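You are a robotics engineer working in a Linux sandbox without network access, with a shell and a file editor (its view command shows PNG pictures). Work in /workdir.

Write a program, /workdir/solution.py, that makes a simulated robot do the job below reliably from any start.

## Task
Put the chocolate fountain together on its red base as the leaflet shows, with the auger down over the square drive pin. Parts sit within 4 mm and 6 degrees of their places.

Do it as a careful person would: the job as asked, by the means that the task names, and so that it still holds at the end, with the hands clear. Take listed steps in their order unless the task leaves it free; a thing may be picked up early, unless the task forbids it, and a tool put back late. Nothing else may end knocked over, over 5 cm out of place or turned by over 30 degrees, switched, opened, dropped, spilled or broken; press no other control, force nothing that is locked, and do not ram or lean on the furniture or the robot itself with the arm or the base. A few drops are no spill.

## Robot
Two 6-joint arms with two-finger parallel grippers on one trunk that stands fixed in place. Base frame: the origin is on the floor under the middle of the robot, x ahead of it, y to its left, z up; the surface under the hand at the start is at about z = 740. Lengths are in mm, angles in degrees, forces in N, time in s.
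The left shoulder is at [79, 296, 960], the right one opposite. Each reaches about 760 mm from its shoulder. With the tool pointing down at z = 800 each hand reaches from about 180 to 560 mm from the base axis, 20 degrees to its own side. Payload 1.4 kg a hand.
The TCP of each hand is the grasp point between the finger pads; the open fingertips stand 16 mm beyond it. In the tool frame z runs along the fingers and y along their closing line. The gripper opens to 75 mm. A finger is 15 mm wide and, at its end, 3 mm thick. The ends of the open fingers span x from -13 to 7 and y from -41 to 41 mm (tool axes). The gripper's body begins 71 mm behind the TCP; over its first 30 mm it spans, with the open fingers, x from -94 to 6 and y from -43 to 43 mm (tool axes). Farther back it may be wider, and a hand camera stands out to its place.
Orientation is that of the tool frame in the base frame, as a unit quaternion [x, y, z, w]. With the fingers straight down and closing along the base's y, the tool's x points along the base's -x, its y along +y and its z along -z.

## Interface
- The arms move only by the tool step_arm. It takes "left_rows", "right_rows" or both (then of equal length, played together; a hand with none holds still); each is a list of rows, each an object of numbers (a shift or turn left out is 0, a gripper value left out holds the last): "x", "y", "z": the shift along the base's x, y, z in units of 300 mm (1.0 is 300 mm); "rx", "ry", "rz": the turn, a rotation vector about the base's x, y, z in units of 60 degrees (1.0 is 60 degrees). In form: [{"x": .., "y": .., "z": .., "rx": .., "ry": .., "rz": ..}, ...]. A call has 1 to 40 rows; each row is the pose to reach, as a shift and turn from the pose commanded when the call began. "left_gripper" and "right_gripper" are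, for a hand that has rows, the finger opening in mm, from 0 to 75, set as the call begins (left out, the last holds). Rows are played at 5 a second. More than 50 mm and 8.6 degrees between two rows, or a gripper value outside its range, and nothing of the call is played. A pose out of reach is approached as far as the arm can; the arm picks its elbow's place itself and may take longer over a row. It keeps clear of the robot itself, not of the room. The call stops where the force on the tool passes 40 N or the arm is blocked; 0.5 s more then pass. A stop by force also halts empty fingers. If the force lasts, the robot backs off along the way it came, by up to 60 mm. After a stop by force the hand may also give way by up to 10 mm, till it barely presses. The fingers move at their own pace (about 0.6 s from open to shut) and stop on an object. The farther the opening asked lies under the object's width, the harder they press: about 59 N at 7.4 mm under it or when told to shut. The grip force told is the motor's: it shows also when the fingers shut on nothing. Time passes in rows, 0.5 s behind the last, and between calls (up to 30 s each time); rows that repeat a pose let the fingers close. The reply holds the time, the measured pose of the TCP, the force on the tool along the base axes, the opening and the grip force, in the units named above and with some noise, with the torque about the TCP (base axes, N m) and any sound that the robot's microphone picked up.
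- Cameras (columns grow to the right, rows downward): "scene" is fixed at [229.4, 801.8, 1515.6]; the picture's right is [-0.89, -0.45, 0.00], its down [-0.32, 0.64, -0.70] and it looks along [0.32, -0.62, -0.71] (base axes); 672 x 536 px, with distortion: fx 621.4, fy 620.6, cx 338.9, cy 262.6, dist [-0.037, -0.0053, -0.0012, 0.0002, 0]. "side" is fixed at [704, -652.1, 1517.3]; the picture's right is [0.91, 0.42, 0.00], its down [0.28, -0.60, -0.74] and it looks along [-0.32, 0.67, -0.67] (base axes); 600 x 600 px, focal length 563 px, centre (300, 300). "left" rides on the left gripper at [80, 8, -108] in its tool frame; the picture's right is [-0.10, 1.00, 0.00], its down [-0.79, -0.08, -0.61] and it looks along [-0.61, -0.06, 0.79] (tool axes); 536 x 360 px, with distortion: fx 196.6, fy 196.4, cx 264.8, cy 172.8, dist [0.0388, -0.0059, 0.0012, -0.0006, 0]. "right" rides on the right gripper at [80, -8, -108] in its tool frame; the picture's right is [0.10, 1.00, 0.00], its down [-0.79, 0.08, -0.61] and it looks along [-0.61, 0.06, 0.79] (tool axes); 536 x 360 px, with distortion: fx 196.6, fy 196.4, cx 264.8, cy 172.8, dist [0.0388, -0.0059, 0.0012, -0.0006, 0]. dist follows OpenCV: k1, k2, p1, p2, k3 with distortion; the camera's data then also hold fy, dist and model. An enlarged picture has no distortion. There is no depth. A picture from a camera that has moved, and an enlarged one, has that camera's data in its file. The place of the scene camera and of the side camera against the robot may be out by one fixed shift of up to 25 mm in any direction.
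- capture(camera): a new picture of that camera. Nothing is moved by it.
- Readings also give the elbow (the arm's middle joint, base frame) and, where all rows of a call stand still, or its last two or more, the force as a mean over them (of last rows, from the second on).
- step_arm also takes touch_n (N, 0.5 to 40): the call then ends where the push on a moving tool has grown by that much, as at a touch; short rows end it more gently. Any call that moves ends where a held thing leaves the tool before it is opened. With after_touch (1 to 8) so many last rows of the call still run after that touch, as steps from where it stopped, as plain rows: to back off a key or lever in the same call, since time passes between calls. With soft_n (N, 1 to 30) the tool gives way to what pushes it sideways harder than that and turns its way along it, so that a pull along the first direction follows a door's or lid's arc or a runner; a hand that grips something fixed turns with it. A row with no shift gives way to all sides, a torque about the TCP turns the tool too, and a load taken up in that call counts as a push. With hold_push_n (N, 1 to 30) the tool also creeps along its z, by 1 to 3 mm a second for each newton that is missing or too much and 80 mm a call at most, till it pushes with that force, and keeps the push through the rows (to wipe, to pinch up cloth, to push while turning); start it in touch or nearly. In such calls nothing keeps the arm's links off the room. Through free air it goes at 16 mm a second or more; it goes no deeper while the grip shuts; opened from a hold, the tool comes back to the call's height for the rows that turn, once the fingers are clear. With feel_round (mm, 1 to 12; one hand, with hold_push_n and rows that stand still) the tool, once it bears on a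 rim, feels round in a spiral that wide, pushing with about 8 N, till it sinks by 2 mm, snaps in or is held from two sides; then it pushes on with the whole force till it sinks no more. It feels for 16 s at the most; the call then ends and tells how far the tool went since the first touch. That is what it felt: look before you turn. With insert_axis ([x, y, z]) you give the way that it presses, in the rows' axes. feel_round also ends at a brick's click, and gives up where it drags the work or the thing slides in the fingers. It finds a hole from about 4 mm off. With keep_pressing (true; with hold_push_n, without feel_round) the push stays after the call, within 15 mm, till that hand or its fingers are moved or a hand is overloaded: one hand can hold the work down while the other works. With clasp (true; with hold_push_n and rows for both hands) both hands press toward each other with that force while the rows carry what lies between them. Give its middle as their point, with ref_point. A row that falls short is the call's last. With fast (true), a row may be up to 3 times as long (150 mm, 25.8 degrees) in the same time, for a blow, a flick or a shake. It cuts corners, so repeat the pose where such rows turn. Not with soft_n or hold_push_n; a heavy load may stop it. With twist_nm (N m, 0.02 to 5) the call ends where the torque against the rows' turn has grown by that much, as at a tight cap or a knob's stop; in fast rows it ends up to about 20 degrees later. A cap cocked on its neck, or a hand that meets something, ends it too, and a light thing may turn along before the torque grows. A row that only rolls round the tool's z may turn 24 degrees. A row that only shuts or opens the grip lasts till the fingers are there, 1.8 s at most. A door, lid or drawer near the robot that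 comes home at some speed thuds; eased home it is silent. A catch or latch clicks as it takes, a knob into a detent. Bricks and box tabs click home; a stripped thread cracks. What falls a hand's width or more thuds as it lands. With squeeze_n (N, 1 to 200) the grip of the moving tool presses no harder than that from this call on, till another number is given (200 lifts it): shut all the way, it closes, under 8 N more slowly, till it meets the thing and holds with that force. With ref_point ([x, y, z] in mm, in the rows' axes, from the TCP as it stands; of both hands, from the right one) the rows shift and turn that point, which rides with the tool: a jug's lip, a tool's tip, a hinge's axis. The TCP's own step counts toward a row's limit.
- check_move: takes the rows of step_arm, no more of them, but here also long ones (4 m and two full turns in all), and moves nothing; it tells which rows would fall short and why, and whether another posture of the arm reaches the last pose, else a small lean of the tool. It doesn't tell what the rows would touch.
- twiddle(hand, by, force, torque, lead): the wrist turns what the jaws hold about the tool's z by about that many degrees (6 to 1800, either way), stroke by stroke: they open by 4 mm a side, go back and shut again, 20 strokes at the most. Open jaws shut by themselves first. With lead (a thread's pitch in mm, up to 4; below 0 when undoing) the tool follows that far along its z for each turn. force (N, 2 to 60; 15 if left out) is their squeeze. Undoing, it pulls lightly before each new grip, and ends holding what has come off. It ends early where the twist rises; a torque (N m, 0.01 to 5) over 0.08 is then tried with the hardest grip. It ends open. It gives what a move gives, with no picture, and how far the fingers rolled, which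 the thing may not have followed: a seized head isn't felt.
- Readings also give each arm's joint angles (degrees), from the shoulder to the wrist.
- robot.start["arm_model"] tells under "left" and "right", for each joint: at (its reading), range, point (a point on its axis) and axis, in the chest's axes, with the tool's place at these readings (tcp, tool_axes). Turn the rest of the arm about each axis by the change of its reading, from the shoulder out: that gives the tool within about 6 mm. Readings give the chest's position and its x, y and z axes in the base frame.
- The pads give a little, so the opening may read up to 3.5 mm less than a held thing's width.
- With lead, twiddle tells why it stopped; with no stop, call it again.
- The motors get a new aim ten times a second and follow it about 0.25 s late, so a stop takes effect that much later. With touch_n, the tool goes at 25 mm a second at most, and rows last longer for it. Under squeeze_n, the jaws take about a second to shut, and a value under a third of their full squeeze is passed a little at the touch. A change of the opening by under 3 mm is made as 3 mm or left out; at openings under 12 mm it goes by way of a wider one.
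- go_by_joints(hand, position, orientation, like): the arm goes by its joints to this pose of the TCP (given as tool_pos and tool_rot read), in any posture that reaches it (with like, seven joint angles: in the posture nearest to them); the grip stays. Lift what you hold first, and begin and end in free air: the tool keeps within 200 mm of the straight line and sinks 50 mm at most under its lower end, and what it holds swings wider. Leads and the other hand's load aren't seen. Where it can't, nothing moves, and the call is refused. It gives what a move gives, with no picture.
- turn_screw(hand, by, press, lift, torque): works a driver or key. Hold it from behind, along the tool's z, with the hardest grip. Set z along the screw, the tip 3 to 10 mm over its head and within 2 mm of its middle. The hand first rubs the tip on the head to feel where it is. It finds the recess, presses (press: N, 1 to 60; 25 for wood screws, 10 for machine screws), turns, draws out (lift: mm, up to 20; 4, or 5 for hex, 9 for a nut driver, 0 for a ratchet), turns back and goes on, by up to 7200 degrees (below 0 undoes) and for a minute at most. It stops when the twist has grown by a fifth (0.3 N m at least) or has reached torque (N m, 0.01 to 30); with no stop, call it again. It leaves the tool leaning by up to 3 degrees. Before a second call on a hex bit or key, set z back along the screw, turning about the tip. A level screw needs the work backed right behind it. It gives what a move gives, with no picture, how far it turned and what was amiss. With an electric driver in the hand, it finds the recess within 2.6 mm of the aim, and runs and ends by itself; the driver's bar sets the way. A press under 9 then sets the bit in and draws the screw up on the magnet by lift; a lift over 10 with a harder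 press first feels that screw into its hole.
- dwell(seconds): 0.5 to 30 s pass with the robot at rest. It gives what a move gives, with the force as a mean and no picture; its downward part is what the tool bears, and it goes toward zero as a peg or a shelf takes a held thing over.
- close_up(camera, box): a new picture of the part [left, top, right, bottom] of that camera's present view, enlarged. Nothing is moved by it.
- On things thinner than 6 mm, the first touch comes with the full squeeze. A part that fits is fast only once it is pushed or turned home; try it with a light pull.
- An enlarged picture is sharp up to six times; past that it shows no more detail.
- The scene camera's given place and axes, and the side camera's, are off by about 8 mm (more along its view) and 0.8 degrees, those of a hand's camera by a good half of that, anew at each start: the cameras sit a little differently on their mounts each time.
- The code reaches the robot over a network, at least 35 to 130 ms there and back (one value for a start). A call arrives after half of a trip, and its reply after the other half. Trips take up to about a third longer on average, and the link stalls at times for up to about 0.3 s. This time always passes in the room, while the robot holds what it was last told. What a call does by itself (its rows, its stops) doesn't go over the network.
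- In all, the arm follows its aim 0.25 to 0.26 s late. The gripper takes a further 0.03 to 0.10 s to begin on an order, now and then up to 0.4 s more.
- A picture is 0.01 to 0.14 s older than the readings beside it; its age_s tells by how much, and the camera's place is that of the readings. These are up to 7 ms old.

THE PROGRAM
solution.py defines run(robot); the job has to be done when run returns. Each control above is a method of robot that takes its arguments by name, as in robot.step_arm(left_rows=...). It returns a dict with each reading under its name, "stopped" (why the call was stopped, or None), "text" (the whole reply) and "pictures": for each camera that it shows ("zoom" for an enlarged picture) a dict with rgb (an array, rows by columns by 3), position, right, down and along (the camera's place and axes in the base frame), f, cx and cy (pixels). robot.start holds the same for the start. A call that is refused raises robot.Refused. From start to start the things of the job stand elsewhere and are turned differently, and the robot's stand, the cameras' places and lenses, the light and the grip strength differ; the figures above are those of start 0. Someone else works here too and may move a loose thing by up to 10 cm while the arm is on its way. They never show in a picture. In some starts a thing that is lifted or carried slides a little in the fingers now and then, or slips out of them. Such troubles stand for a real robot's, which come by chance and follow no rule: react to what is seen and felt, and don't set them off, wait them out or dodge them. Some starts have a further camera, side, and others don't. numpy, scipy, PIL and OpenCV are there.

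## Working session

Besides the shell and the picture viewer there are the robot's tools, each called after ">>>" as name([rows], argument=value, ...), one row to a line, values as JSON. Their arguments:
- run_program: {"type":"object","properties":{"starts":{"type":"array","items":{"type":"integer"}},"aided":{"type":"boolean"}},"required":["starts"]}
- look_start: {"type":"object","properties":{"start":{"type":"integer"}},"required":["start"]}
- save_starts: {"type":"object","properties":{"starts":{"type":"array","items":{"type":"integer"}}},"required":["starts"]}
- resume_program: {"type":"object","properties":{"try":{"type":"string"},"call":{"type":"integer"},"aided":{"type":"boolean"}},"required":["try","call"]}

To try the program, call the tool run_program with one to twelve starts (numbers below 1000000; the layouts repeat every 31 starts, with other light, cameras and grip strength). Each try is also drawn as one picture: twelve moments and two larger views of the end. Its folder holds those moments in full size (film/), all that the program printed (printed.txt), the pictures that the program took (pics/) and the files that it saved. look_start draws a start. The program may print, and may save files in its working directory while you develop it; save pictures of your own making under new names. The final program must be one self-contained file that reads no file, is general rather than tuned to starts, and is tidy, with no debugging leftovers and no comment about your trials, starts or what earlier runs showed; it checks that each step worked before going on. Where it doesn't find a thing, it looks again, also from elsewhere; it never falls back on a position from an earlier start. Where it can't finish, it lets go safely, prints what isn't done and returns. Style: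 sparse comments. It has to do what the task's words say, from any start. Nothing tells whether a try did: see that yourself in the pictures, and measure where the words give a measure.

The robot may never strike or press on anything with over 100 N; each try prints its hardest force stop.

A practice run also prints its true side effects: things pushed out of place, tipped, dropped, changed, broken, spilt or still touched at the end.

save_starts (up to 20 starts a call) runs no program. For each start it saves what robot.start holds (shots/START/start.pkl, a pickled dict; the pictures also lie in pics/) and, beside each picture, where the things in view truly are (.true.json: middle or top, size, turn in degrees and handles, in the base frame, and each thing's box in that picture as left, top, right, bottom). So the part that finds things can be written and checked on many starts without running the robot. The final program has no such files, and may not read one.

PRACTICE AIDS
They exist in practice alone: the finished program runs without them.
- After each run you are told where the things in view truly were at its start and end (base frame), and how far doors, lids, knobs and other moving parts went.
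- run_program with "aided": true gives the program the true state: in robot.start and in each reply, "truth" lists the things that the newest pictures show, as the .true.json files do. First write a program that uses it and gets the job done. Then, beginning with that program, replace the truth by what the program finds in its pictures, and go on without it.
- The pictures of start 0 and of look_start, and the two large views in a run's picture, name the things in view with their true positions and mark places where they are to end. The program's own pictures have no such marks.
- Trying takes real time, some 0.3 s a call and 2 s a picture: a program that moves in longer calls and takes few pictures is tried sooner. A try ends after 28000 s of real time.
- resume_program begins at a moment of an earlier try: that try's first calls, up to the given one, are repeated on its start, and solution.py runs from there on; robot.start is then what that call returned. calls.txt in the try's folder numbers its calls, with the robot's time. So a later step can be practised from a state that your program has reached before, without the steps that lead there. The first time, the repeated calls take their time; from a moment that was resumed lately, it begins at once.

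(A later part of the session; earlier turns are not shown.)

>>> run_program(starts=[0,3,6,7,8,10,12,13,15,19,21,27], aided=true)

```text
start 0: the program ran to its end; ended at 940 s after 881 calls; force stops 0; side effects: none; picture: runs/011_start0/film.png
truly, at the start (base frame, mm): fountain base middle [478.0, 195.0, 795.0], turned -37.0 degrees; fountain bowl middle [479.0, 472.0, 760.0], turned -85.0 degrees; fountain auger middle [699.0, 378.0, 825.0], turned -59.0 degrees; long tower tube middle [715.0, 494.0, 792.0], turned 14.0 degrees; large fountain tier middle [493.0, -29.0, 760.0], turned -96.0 degrees; short tower tube middle [658.0, 180.0, 778.0], turned 20.0 degrees; small fountain tier middle [441.0, -266.0, 758.0], turned 158.0 degrees; fountain crown middle [556.0, -201.0, 755.0], turned 166.0 degrees
truly, at the end (base frame, mm): fountain base middle [478.0, 195.0, 795.0], turned -37.0 degrees; fountain bowl middle [478.0, 194.0, 830.0], turned -119.0 degrees; long tower tube middle [479.0, 194.0, 866.0], turned -21.0 degrees; large fountain tier middle [480.0, 194.0, 874.0], turned -77.0 degrees; short tower tube middle [478.0, 194.0, 943.0], turned 44.0 degrees; small fountain tier middle [478.0, 194.0, 947.0], turned -162.0 degrees; fountain crown middle [477.0, 195.0, 984.0], turned -148.0 degrees
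Setback: the crown is not where it was
Setback: the bowl slipped out of the left hand
The fountain is put together.

start 3: the program ran to its end; ended at 111 s after 86 calls; force stops 0; side effects: none; picture: runs/011_start3/film.png
truly, at the start (base frame, mm): fountain base middle [412.0, 190.0, 795.0], turned 83.0 degrees; fountain bowl middle [499.0, 432.0, 760.0], turned 24.0 degrees; fountain auger middle [777.0, 267.0, 825.0], turned -111.0 degrees; long tower tube middle [613.0, 210.0, 792.0], turned -161.0 degrees; large fountain tier middle [445.0, -23.0, 760.0], turned -83.0 degrees; short tower tube middle [617.0, -100.0, 778.0], turned -179.0 degrees; small fountain tier middle [527.0, -249.0, 758.0], turned 32.0 degrees; fountain crown middle [607.0, 33.0, 755.0], turned -112.0 degrees
truly, at the end (base frame, mm): fountain base middle [412.0, 190.0, 795.0], turned 83.0 degrees; fountain bowl middle [499.0, 432.0, 760.0], turned 24.0 degrees; fountain auger middle [777.0, 267.0, 825.0], turned -111.0 degrees; long tower tube middle [613.0, 210.0, 792.0], turned -161.0 degrees; large fountain tier middle [445.0, -23.0, 760.0], turned -83.0 degrees; short tower tube middle [617.0, -100.0, 778.0], turned -179.0 degrees; small fountain tier middle [527.0, -249.0, 758.0], turned 32.0 degrees; fountain crown middle [607.0, 33.0, 755.0], turned -112.0 degrees
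Setback: not found: auger
Setback: not found: auger
Not fitted: bowl, auger, long tube, large tier, short tube, small tier, crown

start 6: the program ran to its end; ended at 961 s after 873 calls; force stops 0; side effects: none; picture: runs/011_start6/film.png
truly, at the start (base frame, mm): fountain base middle [528.0, 156.0, 795.0], turned 71.0 degrees; fountain bowl middle [481.0, 463.0, 760.0], turned -8.0 degrees; fountain auger middle [711.0, 259.0, 825.0], turned -99.0 degrees; long tower tube middle [722.0, 421.0, 792.0], turned -80.0 degrees; large fountain tier middle [471.0, -39.0, 760.0], turned -88.0 degrees; short tower tube middle [501.0, -172.0, 778.0], turned -165.0 degrees; small fountain tier middle [473.0, -306.0, 758.0], turned -152.0 degrees; fountain crown middle [427.0, -170.0, 755.0], turned 176.0 degrees
truly, at the end (base frame, mm): fountain base middle [528.0, 156.0, 795.0], turned 71.0 degrees; fountain bowl middle [529.0, 156.0, 830.0], turned -49.0 degrees; fountain auger middle [529.0, 156.0, 905.0], turned -109.0 degrees; long tower tube middle [529.0, 156.0, 866.0], turned -103.0 degrees; large fountain tier middle [528.0, 157.0, 874.0], turned -66.0 degrees; short tower tube middle [529.0, 156.0, 943.0], turned -133.0 degrees; small fountain tier middle [528.0, 157.0, 947.0], turned -103.0 degrees; fountain crown middle [528.0, 157.0, 984.0], turned -149.0 degrees
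The fountain is put together.

start 7: the program ran to its end; ended at 1806 s after 1931 calls; force stops 0; side effects: none; picture: runs/011_start7/film.png
truly, at the start (base frame, mm): fountain base middle [396.0, 301.0, 795.0], turned -91.0 degrees; fountain bowl middle [384.0, 513.0, 760.0], turned 173.0 degrees; fountain auger middle [570.0, 444.0, 825.0], turned -102.0 degrees; long tower tube middle [596.0, 357.0, 792.0], turned 68.0 degrees; large fountain tier middle [246.0, 118.0, 760.0], turned 177.0 degrees; short tower tube middle [490.0, -8.0, 778.0], turned 175.0 degrees; small fountain tier middle [316.0, -58.0, 758.0], turned -41.0 degrees; fountain crown middle [399.0, 93.0, 755.0], turned -121.0 degrees; peg block middle [570.0, 444.0, 755.0], turned -102.0 degrees; fountain leaflet middle [679.0, 4.0, 873.0], turned -86.0 degrees
truly, at the end (base frame, mm): fountain base middle [396.0, 301.0, 795.0], turned -91.0 degrees; fountain bowl middle [377.0, 515.0, 760.0], turned 171.0 degrees; fountain auger middle [570.0, 444.0, 825.0], turned -102.0 degrees; long tower tube middle [596.0, 357.0, 792.0], turned 68.0 degrees; large fountain tier middle [246.0, 118.0, 760.0], turned 177.0 degrees; short tower tube middle [490.0, -8.0, 778.0], turned 175.0 degrees; small fountain tier middle [316.0, -58.0, 758.0], turned -41.0 degrees; fountain crown middle [399.0, 93.0, 755.0], turned -121.0 degrees; red plug middle [354.0, -685.0, 747.0], turned -90.0 degrees; red lead middle [247.0, -750.0, 743.0]; peg block middle [570.0, 444.0, 755.0], turned -102.0 degrees
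Setback: the bowl does not go down
Setback: the bowl does not go down
Setback: the bowl does not go down
Setback: the bowl does not go down
Setback: the bowl does not go down
Setback: the bowl does not go down
Setback: the bowl does not go down
Setback: the bowl does not go down
Setback: the bowl does not go down
Setback: the bowl does not go down
Setback: the bowl does not go down
Setback: the bowl does not go down
Setback: the bowl does not go down
Setback: the bowl does not go down
Setback: the bowl does not go down
Setback: the bowl does not go down
Setback: the bowl does not go down
Setback: the bowl does not go down
Setback: the bowl does not go down
Setback: the bowl does not go down
Setback: the bowl does not go down
Not fitted: bowl, auger, long tube, large tier, short tube, small tier, crown

start 8: the program ran to its end; ended at 769 s after 730 calls; force stops 0; side effects: none; picture: runs/011_start8/film.png
truly, at the start (base frame, mm): fountain base middle [392.0, 319.0, 795.0], turned 176.0 degrees; fountain bowl middle [332.0, 549.0, 760.0], turned -105.0 degrees; fountain auger middle [510.0, 526.0, 825.0], turned -86.0 degrees; long tower tube middle [555.0, 645.0, 792.0], turned 59.0 degrees; large fountain tier middle [314.0, 127.0, 760.0], turned -96.0 degrees; short tower tube middle [543.0, 417.0, 778.0], turned -14.0 degrees; small fountain tier middle [504.0, -47.0, 758.0], turned 37.0 degrees; fountain crown middle [536.0, 213.0, 755.0], turned -70.0 degrees; peg block middle [510.0, 526.0, 755.0], turned -86.0 degrees
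truly, at the end (base frame, mm): fountain base middle [392.0, 320.0, 795.0], turned 176.0 degrees; fountain bowl middle [393.0, 320.0, 830.0], turned -160.0 degrees; long tower tube middle [393.0, 321.0, 866.0], turned 20.0 degrees; large fountain tier middle [393.0, 321.0, 874.0], turned -32.0 degrees; short tower tube middle [393.0, 320.0, 943.0], turned 7.0 degrees; small fountain tier middle [393.0, 321.0, 947.0], turned 77.0 degrees; fountain crown middle [392.0, 321.0, 984.0], turned -121.0 degrees; red plug middle [404.0, -685.0, 747.0], turned -90.0 degrees; peg block middle [509.0, 522.0, 755.0], turned -88.0 degrees; red lead middle [297.0, -750.0, 743.0]
The fountain is put together.

start 10: the program ran to its end; ended at 1039 s after 1035 calls; force stops 0; side effects: none; picture: runs/011_start10/film.png
truly, at the start (base frame, mm): fountain base middle [385.0, 191.0, 795.0], turned 12.0 degrees; fountain bowl middle [332.0, 467.0, 760.0], turned 4.0 degrees; fountain auger middle [498.0, 424.0, 825.0], turned -97.0 degrees; long tower tube middle [240.0, 145.0, 792.0], turned -95.0 degrees; large fountain tier middle [254.0, -69.0, 760.0], turned -82.0 degrees; short tower tube middle [509.0, 47.0, 778.0], turned 174.0 degrees; small fountain tier middle [397.0, -259.0, 758.0], turned 25.0 degrees; fountain crown middle [391.0, -34.0, 755.0], turned -47.0 degrees; peg block middle [498.0, 424.0, 755.0], turned -97.0 degrees
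truly, at the end (base frame, mm): fountain base middle [385.0, 191.0, 795.0], turned 12.0 degrees; fountain bowl middle [385.0, 191.0, 830.0], turned -70.0 degrees; fountain auger middle [385.0, 190.0, 905.0], turned -168.0 degrees; large fountain tier middle [387.0, 190.0, 874.0], turned -28.0 degrees; short tower tube middle [386.0, 190.0, 943.0], turned 174.0 degrees; small fountain tier middle [386.0, 191.0, 947.0], turned 69.0 degrees; fountain crown middle [385.0, 190.0, 984.0], turned -35.0 degrees; peg block middle [498.0, 422.0, 755.0], turned -96.0 degrees
The fountain is put together.

start 12: the program ran to its end; ended at 811 s after 762 calls; force stops 0; side effects: none; picture: runs/011_start12/film.png
truly, at the start (base frame, mm): fountain base middle [448.0, 197.0, 795.0], turned 100.0 degrees; fountain bowl middle [450.0, 416.0, 760.0], turned 86.0 degrees; fountain auger middle [728.0, 241.0, 825.0], turned -103.0 degrees; long tower tube middle [656.0, 479.0, 792.0], turned 101.0 degrees; large fountain tier middle [466.0, 2.0, 760.0], turned -168.0 degrees; short tower tube middle [608.0, 162.0, 778.0], turned 147.0 degrees; small fountain tier middle [416.0, -262.0, 758.0], turned 122.0 degrees; fountain crown middle [609.0, -25.0, 755.0], turned -123.0 degrees
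truly, at the end (base frame, mm): fountain base middle [448.0, 197.0, 795.0], turned 100.0 degrees; fountain bowl middle [450.0, 197.0, 830.0], turned 51.0 degrees; long tower tube middle [450.0, 197.0, 866.0], turned 70.0 degrees; large fountain tier middle [451.0, 197.0, 874.0], turned -168.0 degrees; short tower tube middle [450.0, 198.0, 943.0], turned 161.0 degrees; small fountain tier middle [449.0, 199.0, 947.0], turned 161.0 degrees; fountain crown middle [449.0, 199.0, 984.0], turned -117.0 degrees
The fountain is put together.

start 13: the program ran to its end; ended at 709 s after 680 calls; force stops 0; side effects: none; picture: runs/011_start13/film.png
truly, at the start (base frame, mm): fountain base middle [403.0, 240.0, 795.0], turned -98.0 degrees; fountain bowl middle [447.0, 468.0, 760.0], turned 84.0 degrees; fountain auger middle [719.0, 332.0, 825.0], turned -89.0 degrees; long tower tube middle [685.0, 496.0, 792.0], turned -89.0 degrees; large fountain tier middle [394.0, 53.0, 760.0], turned -97.0 degrees; short tower tube middle [544.0, 12.0, 778.0], turned 44.0 degrees; small fountain tier middle [390.0, -121.0, 758.0], turned -166.0 degrees; fountain crown middle [583.0, 194.0, 755.0], turned 131.0 degrees
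truly, at the end (base frame, mm): fountain base middle [403.0, 240.0, 795.0], turned -98.0 degrees; fountain bowl middle [403.0, 240.0, 830.0], turned 49.0 degrees; fountain auger middle [402.0, 240.0, 905.0], turned -98.0 degrees; long tower tube middle [403.0, 240.0, 866.0], turned -114.0 degrees; large fountain tier middle [403.0, 240.0, 874.0], turned -92.0 degrees; short tower tube middle [404.0, 240.0, 943.0], turned 54.0 degrees; small fountain tier middle [405.0, 240.0, 947.0], turned -126.0 degrees; fountain crown middle [404.0, 240.0, 984.0], turned 62.0 degrees; red plug middle [454.0, -735.0, 747.0], turned -90.0 degrees; red lead middle [347.0, -800.0, 743.0]
The fountain is put together.

start 15: the program ran to its end; ended at 766 s after 691 calls; force stops 0; side effects: none; picture: runs/011_start15/film.png
truly, at the start (base frame, mm): fountain base middle [465.0, 172.0, 795.0], turned 94.0 degrees; fountain bowl middle [438.0, 418.0, 760.0], turned 83.0 degrees; fountain auger middle [732.0, 265.0, 825.0], turned -89.0 degrees; long tower tube middle [616.0, 511.0, 792.0], turned -153.0 degrees; large fountain tier middle [478.0, -38.0, 760.0], turned -75.0 degrees; short tower tube middle [611.0, -51.0, 778.0], turned 32.0 degrees; small fountain tier middle [397.0, -273.0, 758.0], turned -59.0 degrees; fountain crown middle [606.0, 229.0, 755.0], turned 159.0 degrees
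truly, at the end (base frame, mm): fountain base middle [465.0, 172.0, 795.0], turned 94.0 degrees; fountain bowl middle [466.0, 172.0, 830.0], turned 48.0 degrees; fountain auger middle [466.0, 172.0, 905.0], turned -86.0 degrees; long tower tube middle [466.0, 172.0, 866.0], turned 168.0 degrees; large fountain tier middle [466.0, 171.0, 874.0], turned -56.0 degrees; short tower tube middle [465.0, 171.0, 943.0], turned 37.0 degrees; small fountain tier middle [466.0, 172.0, 947.0], turned -18.0 degrees; fountain crown middle [466.0, 172.0, 984.0], turned 175.0 degrees
The fountain is put together.

start 19: the program ran to its end; ended at 766 s after 713 calls; force stops 0; side effects: none; picture: runs/011_start19/film.png
truly, at the start (base frame, mm): fountain base middle [519.0, 280.0, 795.0], turned -79.0 degrees; fountain bowl middle [448.0, 532.0, 760.0], turned 85.0 degrees; fountain auger middle [670.0, 390.0, 825.0], turned -101.0 degrees; long tower tube middle [601.0, 527.0, 792.0], turned 32.0 degrees; large fountain tier middle [535.0, 89.0, 760.0], turned 0.0 degrees; short tower tube middle [714.0, 235.0, 778.0], turned 3.0 degrees; small fountain tier middle [441.0, -136.0, 758.0], turned -145.0 degrees; fountain crown middle [410.0, 1.0, 755.0], turned -158.0 degrees; peg block middle [670.0, 390.0, 755.0], turned -101.0 degrees
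truly, at the end (base frame, mm): fountain base middle [519.0, 280.0, 795.0], turned -79.0 degrees; fountain bowl middle [519.0, 280.0, 830.0], turned 54.0 degrees; long tower tube middle [519.0, 280.0, 866.0], turned 6.0 degrees; large fountain tier middle [519.0, 280.0, 874.0], turned 4.0 degrees; short tower tube middle [519.0, 281.0, 943.0], turned -25.0 degrees; small fountain tier middle [519.0, 281.0, 947.0], turned -99.0 degrees; fountain crown middle [519.0, 282.0, 984.0], turned -123.0 degrees
The fountain is put together.

start 21: the program ran to its end; ended at 831 s after 748 calls; force stops 0; side effects: none; picture: runs/011_start21/film.png
truly, at the start (base frame, mm): fountain base middle [476.0, 208.0, 795.0], turned 175.0 degrees; fountain bowl middle [515.0, 472.0, 760.0], turned -112.0 degrees; fountain auger middle [747.0, 313.0, 825.0], turned -83.0 degrees; long tower tube middle [616.0, 190.0, 792.0], turned -51.0 degrees; large fountain tier middle [497.0, 32.0, 760.0], turned -1.0 degrees; short tower tube middle [624.0, -109.0, 778.0], turned -10.0 degrees; small fountain tier middle [402.0, -179.0, 758.0], turned -133.0 degrees; fountain crown middle [536.0, -104.0, 755.0], turned 37.0 degrees
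truly, at the end (base frame, mm): fountain base middle [474.0, 206.0, 795.0], turned -178.0 degrees; fountain bowl middle [475.0, 208.0, 830.0], turned -137.0 degrees; long tower tube middle [474.0, 208.0, 866.0], turned -36.0 degrees; large fountain tier middle [475.0, 208.0, 874.0], turned -16.0 degrees; short tower tube middle [474.0, 208.0, 943.0], turned 15.0 degrees; small fountain tier middle [475.0, 209.0, 947.0], turned -89.0 degrees; fountain crown middle [474.0, 208.0, 984.0], turned 66.0 degrees
The fountain is put together.

start 27: the program ran to its end; ended at 846 s after 785 calls; force stops 0; side effects: none; picture: runs/011_start27/film.png
truly, at the start (base frame, mm): fountain base middle [420.0, 271.0, 795.0], turned -94.0 degrees; fountain bowl middle [368.0, 517.0, 760.0], turned -91.0 degrees; fountain auger middle [619.0, 462.0, 825.0], turned -117.0 degrees; long tower tube middle [533.0, 610.0, 792.0], turned 129.0 degrees; large fountain tier middle [339.0, 49.0, 760.0], turned -125.0 degrees; short tower tube middle [558.0, 83.0, 778.0], turned -102.0 degrees; small fountain tier middle [418.0, -170.0, 758.0], turned 179.0 degrees; fountain crown middle [488.0, -28.0, 755.0], turned 166.0 degrees; peg block middle [619.0, 462.0, 755.0], turned -117.0 degrees
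truly, at the end (base frame, mm): fountain base middle [420.0, 271.0, 795.0], turned -94.0 degrees; fountain bowl middle [419.0, 272.0, 830.0], turned -135.0 degrees; long tower tube middle [420.0, 272.0, 866.0], turned 89.0 degrees; large fountain tier middle [421.0, 272.0, 874.0], turned -71.0 degrees; short tower tube middle [419.0, 274.0, 943.0], turned -96.0 degrees; small fountain tier middle [419.0, 274.0, 947.0], turned -131.0 degrees; fountain crown middle [419.0, 274.0, 984.0], turned -159.0 degrees; red plug middle [404.0, -735.0, 747.0], turned -90.0 degrees; red lead middle [297.0, -800.0, 743.0]
The fountain is put together.
```

```bash
cd /workdir/runs; grep -v "mv \|route" 011_start3/log.txt | cut -c1-170 | head -60; echo; sed -n '/===== bowl left/,/TROUBLE/p' 011_start7/log.txt | head -110 | cut -c1-150
```

```text
  1 fingers left 0.91
  3 fingers right 0.91
  6 pic 0 scene x1.0 
  7 candidate scene base [428. 198.] 0.66 True 1
  7 pic 1 scene x3.8 ba66/100/s1n20
  8 candidate scene base [434. 264.] 0.24 False 1
  8 pic 2 scene x3.9 !ba24/100/s1n16
  9 candidate scene leaflet [810. -50.] 0.83 True 1
  9 pic 3 scene x1.3 le83/100/s2n19
 10 candidate scene bowl [506. 429.] 0.77 True 1
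 10 pic 4 scene x4.5 bo77/100/s2n19
 11 candidate scene large tier [452. -30.] 0.72 True 1
 11 pic 5 scene x3.9 lati72/100/s2n15
 12 candidate scene small tier [ 533. -255.] 0.7 True 1
 12 pic 6 scene x4.4 smti70/100/s2n15
 13 candidate scene long tube [620. 201.] 0.78 True 1
 13 pic 7 scene x4.8 lotu78/100/s1n14
 14 candidate scene short tube [ 626. -108.] 0.79 True 1
 14 pic 8 scene x4.5 shtu79/100/s2n14
 15 candidate scene crown [614.  27.] 0.71 True 1
 15 pic 9 scene x5.6 cr71/100/s1n14
 17 pic 10 side x1.0 bo89/100/s1n18 ba70/100/s1n6 le81/100/s2n8 lati62/100/s1n2 lotu67/100/s0n1 smti50/100/s1n1 shtu70/100/s0n1 cr56/100/s0n1
 18 candidate side peg block [788. 261.] 0.29 False 0
 18 pic 11 side x5.1 !pebl29/100/s2n15
 19 candidate side peg block [ 332. -468.] 0.4 True 1
 19 pic 12 side x6.0 pebl40/100/s4n15
 20 candidate side peg block [ 368. -471.] 0.48 True 2
 20 pic 13 side x6.0 pebl48/100/s5n15
 22 pic 14 side x6.0 !au6/96/s1n8 pebl47/96/s4n6
 24 pic 15 scene x1.0 le79/75/s1n4 ba67/100/s1n1 bo70/100/s1n1 lati58/100/s1n1 smti51/100/s0n1 lotu58/100/s1n0 shtu73/100/s1n1 cr53/100/s0n0
 27 pic 16 side x1.0 bo89/100/s1n4 ba68/100/s1n1 le82/100/s2n4 lati62/100/s1n1 lotu66/100/s0n1 smti51/100/s1n1 shtu72/100/s0n0 pebl59/100/s0n0 cr58/100/s0n0
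 29 pic 17 side x6.0 !au6/100/s1n7 pebl47/96/s4n5
 33 pic 18 scene x1.0 le80/75/s1n3 ba67/100/s1n1 bo70/100/s1n1 lati52/99/s1n1 smti52/100/s0n1 lotu58/100/s1n0 shtu73/100/s1n1 cr54/100/s0n0
 36 pic 19 side x1.0 bo89/100/s1n3 ba66/100/s0n1 le82/100/s2n3 lati54/100/s1n1 lotu67/100/s0n1 smti51/100/s0n0 shtu71/100/s0n0 pebl59/100/s0n0 cr58/100/s0n0
 38 pic 20 side x6.0 !au6/96/s2n7 pebl43/96/s4n4
 42 pic 21 scene x1.0 le78/75/s1n3 ba67/100/s1n0 bo68/100/s1n1 lati57/100/s1n1 smti52/100/s0n1 lotu58/100/s1n0 shtu73/100/s0n0 cr54/100/s0n0
 45 pic 22 side x1.0 bo89/100/s1n3 ba66/100/s0n1 le82/100/s2n2 lati60/100/s1n0 lotu66/100/s0n0 smti51/100/s0n0 shtu71/100/s0n0 pebl58/100/s0n0 cr58/100/s0n0
 47 pic 23 side x6.0 !au5/100/s0n7 pebl48/96/s3n3
 49 TROUBLE not found: auger 
 52 pic 24 scene x1.0 le79/75/s1n2 ba67/100/s1n0 bo69/100/s1n1 lati58/100/s1n0 smti53/100/s0n0 lotu57/100/s1n0 shtu72/100/s0n0 cr54/100/s0n0
 52 pic 25 side x1.0 bo89/100/s1n2 ba67/100/s0n1 le83/100/s1n2 lati64/100/s1n0 lotu66/100/s0n0 smti53/100/s0n0 shtu71/100/s0n0 pebl60/100/s0n0 cr59/100/s0n0
 54 pic 26 scene x1.0 le79/75/s1n2 ba68/100/s1n0 bo69/100/s1n1 lati57/100/s1n0 smti51/100/s0n0 lotu59/100/s1n0 shtu73/100/s0n0 cr54/100/s0n0
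 57 pic 27 side x1.0 bo89/100/s1n2 ba67/100/s0n1 le82/100/s1n2 lati62/100/s1n0 lotu66/100/s0n0 smti52/100/s0n0 shtu72/100/s0n0 pebl60/100/s0n0 cr58/100/s0n0
 59 pic 28 side x6.0 !au5/98/s1n7 pebl48/96/s3n3
 61 pic 29 scene x1.0 le78/75/s1n2 ba68/100/s1n0 bo68/100/s1n1 lati56/100/s1n0 smti50/100/s0n0 lotu59/100/s1n0 shtu73/100/s0n0 cr56/100/s0n0
 64 pic 30 side x1.0 bo89/100/s1n2 ba66/100/s0n0 le82/100/s1n2 lati62/100/s0n0 lotu66/100/s0n0 smti52/100/s0n0 shtu71/100/s0n0 pebl58/100/s0n0 cr57/100/s0n0
 66 pic 31 side x6.0 !au6/96/s1n7 pebl47/96/s3n3
 70 pic 32 scene x1.0 le78/75/s1n2 ba67/100/s1n0 bo70/100/s0n0 lati52/91/s0n0 smti54/100/s0n0 lotu60/100/s1n0 shtu72/100/s0n0 cr56/100/s0n0
 73 pic 33 side x1.0 bo89/100/s1n2 ba67/95/s0n0 le83/100/s1n1 lati56/97/s1n0 lotu66/100/s0n0 smti52/100/s0n0 shtu71/100/s0n0 pebl58/100/s0n0 cr58/100/s0n0
 75 pic 34 side x6.0 !au5/96/s1n7 pebl42/96/s3n2
 79 pic 35 scene x1.0 le78/75/s1n2 ba68/100/s1n0 bo69/100/s0n0 lati59/100/s1n0 smti51/100/s0n0 lotu59/100/s0n0 shtu73/100/s0n0 cr54/100/s0n0
 82 pic 36 side x1.0 bo89/100/s1n2 ba67/100/s0n0 le82/100/s1n1 lati63/100/s0n0 lotu66/100/s0n0 smti50/100/s0n0 shtu70/100/s0n0 pebl59/100/s0n0 cr58/100/s0n0
 84 pic 37 side x6.0 !au6/99/s1n7 pebl47/96/s3n2
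 86 TROUBLE not found: auger 
 86 END cpu 38

 56 ===== bowl left
 56 spin score -0.0
 56  route l 16 gap 40 slack 49
 57    TRUE bowl [398.0, 308.0, 909.0] [887.0, 930.0] tilt 0 yaw 138.0
 57  mv l 16r [  13.5 -211.7  107.7] err [1.5 5.4 2.8] [-0.5  0.2  0.2] F [ 0  0 -3] st [-41.8 -31.4  -9.9] op 26.9
 57  route r 28 gap 61 slack 33
 58  mv r 28r [ 64.2 619.7 -85.3] err [ 0.4 -3.  -0.5] [-0.4  0.1 -0.1] F [-1  0  1] st [-0.1  2.9  0.8] op 74.9
 60 pic 25 right x1.0 bo54/66/s3n10 ba57/100/s2n6 le81/34/s2n6 au64/43/s1n1 lotu54/100/s1n1 !pebl67/55/s0n0
 65 pic 26 left x1.2 bo68/88/s0n18 le57/16/s1n3 shtu64/44/s2n3 cr67/51/s1n3
 65 pic 27 scene x2.8 bo83/77/s2n13 !ba31/60/s7n2 au67/19/s2n1 lotu91/33/s1n3 smti62/33/s0n1 shtu80/38/s0n2
 65 pic 28 right x2.0 bo50/71/s3n7 ba51/100/s1n5 au73/42/s1n2 lotu63/100/s1n2 pebl77/55/s0n1
 65 pic 29 side x3.8 bo88/50/s1n8 ba63/49/s2n3 lotu49/27/s0n2
 65   off [ 2.3  6.8 78.1] rot [-0.3  0.  -0.1] sd [0.26, 0.29, 0.26] misfit 39.06
 66    TRUE bowl [395.0, 302.0, 886.0] [865.0, 907.0] tilt 0 yaw 139.0
 66  mv l 2r [ -2.4  -6.4 -25.1] err [0.8 0.7 2.1] [ 0.1 -0.4  0.1] F [-1  1 -1] st [-41.7 -31.8 -12.2] op 26.9
 67  mv l 1r [-0.9 -0.7 -0. ] err [-0.2  0.9 -0.9] [-0.   0.1 -0. ] F [ 1  0 -2] st [-41.5 -32.7 -11.3] op 26.9
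 68    TRUE bowl [394.0, 300.0, 885.0] [864.0, 905.0] tilt 0 yaw 139.0
 68  mv l 1r [ 0.3 -0.9 -0. ] err [-0.4 -0.3 -0.4] [ 0. -0. -0.] F [-1  0 -2] st [-41.2 -32.4 -10.9] op 26.9
 73 pic 30 left x1.2 bo68/89/s0n18 le48/16/s0n2 shtu66/37/s1n2 cr66/51/s0n2
 73 pic 31 scene x3.0 bo84/77/s2n12 !ba35/57/s8n2 au68/19/s2n1 lotu87/26/s1n2 cr89/21/s0n1
 73 pic 32 right x2.2 bo47/84/s3n8 ba54/100/s1n5 !au63/21/s1n1 lotu64/96/s0n2 pebl75/45/s0n1
 73 pic 33 side x4.1 bo89/46/s1n7 ba61/38/s1n3 pebl65/16/s3n2
 73   off [-1.2 -0.6 53.9] rot [-0.1 -0.2  0. ] sd [0.22, 0.24, 0.23] misfit 26.93
 74  mv l 1r [ 1.2  0.9 -0. ] err [ 0.4  0.1 -0.7] [-0.1 -0.1  0. ] F [-2  0 -3] st [-40.4 -32.  -10.5] op 26.9
 75    TRUE bowl [395.0, 301.0, 878.0] [858.0, 899.0] tilt 0 yaw 139.0
 75  mv l 1r [-0.3 -0.1 -7.6] err [ 0.7 -0.   1.2] [ 0.1 -0.2  0. ] F [-3  0 -2] st [-41.1 -32.  -11.7] op 26.9
 75   off [ 0.8  0.3 46.7] rot [ 0.1 -0.2  0. ] sd [0.38, 0.39, 0.38] lag -1.9
 76    TRUE bowl [395.0, 301.0, 874.0] [854.0, 894.0] tilt 0 yaw 139.0
 76  mv l 1r [-0.8  0.  -5.1] err [ 0.2 -0.2  1.2] [-0.  -0.2 -0. ] F [ 0  0 -2] st [-41.3 -31.8 -12.9] op 26.9
 76   off [ 0.2  0.  42.8] rot [-0.  -0.2 -0. ] sd [0.45, 0.45, 0.45] lag -0.4
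 77    TRUE bowl [394.0, 301.0, 870.0] [850.0, 890.0] tilt 0 yaw 139.0
 77  mv l 1r [-0.2  0.3 -3.5] err [-0.3  0.1 -0.3] [ 0.2 -0.2  0. ] F [-3  1 -2] st [-41.  -31.9 -12.6] op 26.9
 77   off [-0.2  0.5 39. ] rot [ 0.2 -0.2  0. ] sd [0.52, 0.5, 0.5] lag -0.6
 78    TRUE bowl [395.0, 301.0, 868.0] [848.0, 888.0] tilt 0 yaw 139.0
 78  mv l 1r [ 0.3 -0.1 -2.5] err [ 0.4  0.  -0. ] [ 0.2 -0.1  0. ] F [-1 -1 -2] st [-41.4 -31.9 -12.6] op 26.9
 78   off [ 0.4  0.4 36.5] rot [ 0.2 -0.1  0. ] sd [0.57, 0.55, 0.55] lag -0.5
 79    TRUE bowl [395.0, 301.0, 865.0] [843.0, 886.0] tilt 1 yaw 139.0
 79  mv l 1r [-0.4 -0.  -2.5] err [ 0.1  0.3 -0.3] [0.1 0.4 0. ] F [ 1  0 -3] st [-41.5 -32.3 -12.2] op 26.9
 79   off [-0.   0.6 33.7] rot [0.1 0.4 0. ] sd [0.62, 0.59, 0.59] lag -0.7
 80    TRUE bowl [394.0, 301.0, 861.0] [841.0, 881.0] tilt 0 yaw 139.0
 80  mv l 1r [-0.2 -0.3 -2.5] err [-0.6 -0.2 -1.4] [ 0.1 -0.2  0. ] F [ 0  0 -2] st [-40.9 -32.1 -10.9] op 26.9
 80   off [-0.6  0.1 29.8] rot [ 0.1 -0.2  0. ] sd [0.68, 0.64, 0.64] lag -1.9
 85 pic 34 left x1.2 bo70/89/s0n18 ba72/15/s1n4 au74/29/s1n2 cr71/43/s0n3 shtu69/28/s0n2
 85 pic 35 scene x3.2 bo85/77/s1n12 !ba45/53/s9n3 au70/19/s1n1 cr86/47/s0n2
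 85 pic 36 right x2.3 bo57/86/s2n9 ba50/60/s1n4 au62/25/s0n1 lotu62/74/s1n2
 85 pic 37 side x4.2 bo89/45/s0n7 ba54/32/s1n2 pebl54/17/s2n1
 85   off [-1.5 -0.3 29.8] rot [ 0.1 -0.1  0. ] sd [0.18, 0.2, 0.21] misfit 14.89
 86    TRUE bowl [394.0, 300.0, 858.0] [837.0, 879.0] tilt 0 yaw 138.0
 86  mv l 1r [ 1.5  0.7 -3.1] err [ 0.2  0.2 -0.1] [-0.3  0.1  0. ] F [ 0 -1 -2] st [-40.2 -31.8 -11.1] op 26.9
 86   off [ 0.2  0.4 26.6] rot [-0.3  0.1  0. ] sd [0.29, 0.3, 0.31] lag -3.3
 87  mv l 1r [-0.3 -0.2 -2.5] err [ 0.8 -0.5  1.5] [-0.2 -0.4 -0.1] F [0 1 1] st [-40.9 -31.3 -12.6] op 26.9
 87   off [ 0.9 -0.3 25.6] rot [-0.2 -0.4 -0.1] sd [0.37, 0.37, 0.37] lag -1.1
 88  mv l 1r [-0.8  0.5  0. ] err [ 0.4 -0.3 -0.4] [ 0.2 -0.2 -0.1] F [-1  0 -3] st [-41.3 -31.  -12.2] op 26.9
 88   off [ 0.5  0.1 25.2] rot [ 0.2 -0.2 -0.1] sd [0.41, 0.41, 0.42] lag -1.3
 89    TRUE bowl [394.0, 301.0, 855.0] [834.0, 876.0] tilt 0 yaw 138.0
 89  mv l 1r [-0.4  0.3 -2.5] err [-0.1  0.4  0.6] [-0.1  0.2  0.1] F [ 1  0 -1] st [-41.2 -31.4 -12.7] op 26.9
 89   off [-0.2  0.7 23.3] rot [-0.1  0.2  0.1] sd [0.47, 0.47, 0.47] lag -0.5
 90    TRUE bowl [394.0, 301.0, 852.0] [831.0, 873.0] tilt 0 yaw 138.0
 90  mv l 1r [ 0.1 -0.4 -2.5] err [-0.   0.7 -0.6] [-0.1  0.2  0.1] F [ 2  0 -2] st [-41.2 -32.1 -12.1] op 26.9
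 90   off [-0.   0.9 20.2] rot [-0.1  0.2  0.1] sd [0.52, 0.52, 0.52] lag -1.0
 91    TRUE bowl [394.0, 301.0, 850.0] [829.0, 870.0] tilt 0 yaw 138.0
 91  mv l 1r [-0.  -0.7 -2.5] err [-0.5  0.1  0.3] [-0.  -0.1 -0. ] F [ 0  0 -2] st [-40.7 -32.2 -12.5] op 26.9
 91   off [-0.4  0.4 18. ] rot [-0.  -0.1 -0. ] sd [0.57, 0.56, 0.57] lag -0.5
 92    TRUE bowl [395.0, 300.0, 843.0] [822.0, 863.0] tilt 0 yaw 139.0
 92  mv l 1r [ 0.4 -0.2 -7.2] err [ 0.6 -0.9  0.3] [ 0.  -0.1 -0.1] F [ 0  0 -2] st [-41.3 -31.3 -12.7] op 26.9
 92   off [ 0.6 -0.8 11.1] rot [ 0.  -0.1 -0.1] sd [0.63, 0.61, 0.62] lag -0.1
 93    TRUE bowl [395.0, 300.0, 839.0] [818.0, 859.0] tilt 0 yaw 138.0
 93  mv l 1r [-0.7  0.9 -4.4] err [0.4 0.1 0.2] [-0.  -0.2 -0. ] F [ 0  0 -2] st [-41.7 -31.4 -12.9] op 26.9
 93   off [0.4 0.2 6.8] rot [-0.  -0.2 -0. ] sd [0.69, 0.65, 0.67] lag 0.1
 94    TRUE bowl [395.0, 300.0, 836.0] [816.0, 857.0] tilt 0 yaw 139.0
 94  mv l 1r [-0.4 -0.2 -2.7] err [ 0.1 -0.5  0.5] [ 0.  -0.2 -0.1] F [ 1 -1  0] st [-41.7 -30.8 -13.4] op 26.9
 94   off [ 0.1 -0.5  4.6] rot [ 0.  -0.2 -0.1] sd [0.72, 0.69, 0.7] lag 0.6
 95    TRUE bowl [394.0, 301.0, 833.0] [812.0, 853.0] tilt 0 yaw 138.0
 95  mv l 1r [-0.1  0.5 -2.5] err [ 0.1  0.1 -1. ] [0.2 0.1 0. ] F [-3  0 -3] st [-41.8 -30.9 -12.4] op 26.9
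 95   off [0.1 0.2 1.1] rot [0.2 0.1 0. ] sd [0.77, 0.72, 0.74] lag -0.5
 96    TRUE bowl [394.0, 301.0, 831.0] [810.0, 852.0] tilt 0 yaw 138.0
 96  mv l 1r [-0.1 -0.1 -2.5] err [ 0.  -0.5  1. ] [ 0.2  0.3 -0.1] F [0 1 0] st [-41.9 -30.4 -13.4] op 26.9
 96   off [-0.1 -0.4 -0.4] rot [ 0.2  0.3 -0.1] sd [0.8, 0.75, 0.76] lag 0.6
 97  mv l 1r [-0.   0.5 -2.5] err [1.  0.7 1.2] [-0.  -0.3 -0. ] F [1 0 1] st [-42.9 -31.1 -14.6] op 26.9
 97   off [ 1.2  0.7 -1.7] rot [-0.  -0.3 -0. ] sd [0.83, 0.78, 0.8] lag 1.7
 98    TRUE bowl [394.0, 301.0, 841.0] [821.0, 861.0] tilt 0 yaw 138.0
 98  mv l 1r [ 0.1 -0.1 15.5] err [-1.2  0.5 -4.3] [-0.   0.1  0.1] F [ 2  0 -4] st [-41.7 -31.5 -10.3] op 26.9
103 pic 38 left x1.2 bo68/89/s0n17 ba68/21/s1n6 au66/32/s1n2 cr69/35/s1n3 !shtu71/19/s0n1
103 pic 39 scene x3.4 bo85/77/s1n12 !ba42/51/s9n2 au69/19/s1n1 cr79/72/s0n2
103 pic 40 right x2.5 bo61/85/s2n10 ba46/54/s1n3 au65/26/s0n1 lotu65/75/s0n2
103 pic 41 side x4.3 bo89/45/s1n7 ba56/28/s1n2 pebl48/19/s2n1
103   off [-0.8  0.  10.2] rot [ 0.  -0.1 -0. ] sd [0.17, 0.18, 0.19] misfit 5.10
104  mv l 1r [ 0.8  0.1 -4.1] err [0.1 0.1 1.8] [ 0.   0.1 -0. ] F [ 0  0 -2] st [-41.1 -31.6 -12.5] op 26.9
104   off [0.1 0.2 7.9] rot [ 0.   0.1 -0. ] sd [0.28, 0.28, 0.29] lag -1.4
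105    TRUE bowl [394.0, 301.0, 837.0] [816.0, 858.0] tilt 0 yaw 138.0
105  mv l 1r [-0.1 -0.1 -3.1] err [0.2 0.1 0.5] [ 0.   0.1 -0. ] F [-2 -1 -2] st [-41.3 -31.7 -13.1] op 26.9
105   off [0.2 0.1 5.3] rot [ 0.   0.1 -0. ] sd [0.34, 0.35, 0.36] lag -0.6
106    TRUE bowl [394.0, 301.0, 834.0] [814.0, 855.0] tilt 0 yaw 138.0
106  mv l 1r [-0.3 -0.1 -2.5] err [-0.1 -0.3 -0.1] [ 0.  -0.1 -0. ] F [ 0  0 -1] st [-41.2 -31.4 -13. ] op 26.9
106   off [-0.1 -0.3  2.7] rot [ 0.  -0.1 -0. ] sd [0.41, 0.41, 0.42] lag -0.6
107    TRUE bowl [394.0, 301.0, 832.0] [811.0, 852.0] tilt 0 yaw 138.0
107  mv l 1r [ 0.1  0.3 -2.5] err [0.2 0.1 0.1] [ 0.  -0.1 -0. ] F [-1  0 -1] st [-41.4 -31.5 -13. ] op 26.9
107   off [0.2 0.1 0.3] rot [ 0.  -0.1 -0. ] sd [0.46, 0.46, 0.47] lag -0.4
108    TRUE bowl [395.0, 301.0, 830.0] [810.0, 851.0] tilt 0 yaw 138.0
108  mv l 1r [-0.2 -0.1 -2.5] err [ 0.5 -0.1  0.6] [ 0.  -0.2 -0. ] F [0 0 2] st [-41.9 -31.5 -13.6] op 26.9
108   off [ 0.6 -0.1 -1.6] rot [ 0.  -0.2 -0. ] sd [0.5, 0.49, 0.5] lag 0.3
109    TRUE bowl [394.0, 301.0, 841.0] [820.0, 861.0] tilt 0 yaw 138.0
109  mv l 1r [ 0.1 -0.1 14.6] err [-0.4  0.2 -3.7] [-0.1  0.2 -0.1] F [ 1  0 -4] st [-41.5 -31.6  -9.9] op 26.9
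114 pic 42 left x1.2 bo69/89/s0n18 ba67/20/s1n5 au67/31/s0n1 cr72/35/s0n3 !shtu74/19/s0n1
114 pic 43 scene x3.5 bo85/76/s1n12 !ba42/51/s9n2 au68/19/s1n1 cr79/72/s0n2
114 pic 44 right x2.5 bo61/85/s2n10 ba45/54/s1n3 au70/25/s0n1 lotu64/75/s0n2
114 pic 45 side x4.3 bo89/45/s1n6 ba56/28/s1n2 pebl47/17/s1n1
114   off [-0.8  0.2  9.7] rot [-0.  0. -0.] sd [0.16, 0.17, 0.19] misfit 4.87
115    TRUE bowl [394.0, 301.0, 839.0] [818.0, 859.0] tilt 0 yaw 139.0
115  mv l 1r [ 0.8 -0.1 -3.9] err [-0.1  0.3  1.6] [-0.1 -0.1  0.4] F [-3 -1 -3] st [-40.8 -31.9 -11.7] op 26.9
```

```bash
cd /workdir; ls; ls dev; wc -l dev/p*.py dev/debug.py; df -h /workdir | tail -1; ls runs
```

```text
dev
lay.py
pics
runs
shots
solution.py
start0
v
ba.py
build.py
core0.py
debug.py
dv.py
e1.py
e2.py
err_005_start0.pkl
err_005_start12.pkl
f1.py
fake.py
m1.py
m2.py
m3.py
m4.py
m4b.py
m5.py
mont.py
old
p1_shapes.py
p2_vision.py
p3_robot.py
p4_belief.py
p5_plan.py
p6_cell.py
p7_job.py
poses0.pkl
prof0.py
rp.py
t.py
t_err.py
t_fing.py
t_kf.py
t_plan.py
t_scan.py
x_base.py
z1.py
z2.py
z3.py
z4.py
z5.py
z6.py
z7.py
   238 dev/p1_shapes.py
   252 dev/p2_vision.py
   131 dev/p3_robot.py
    90 dev/p4_belief.py
   246 dev/p5_plan.py
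   472 dev/p6_cell.py
   497 dev/p7_job.py
    11 dev/prof0.py
    63 dev/debug.py
  2000 total
/dev/vda        252G  6.0G   76G   8% /
003_start0
004_start0
005_start0
005_start12
006_start2
007_start2
008_start14
008_start2
008_start25
008_start27
008_start6
008_start9
009_start2
010_start11
010_start13
010_start19
010_start27
010_start4
010_start8
011_start0
011_start10
011_start12
011_start13
011_start15
011_start19
011_start21
011_start27
011_start3
011_start6
011_start7
011_start8
```

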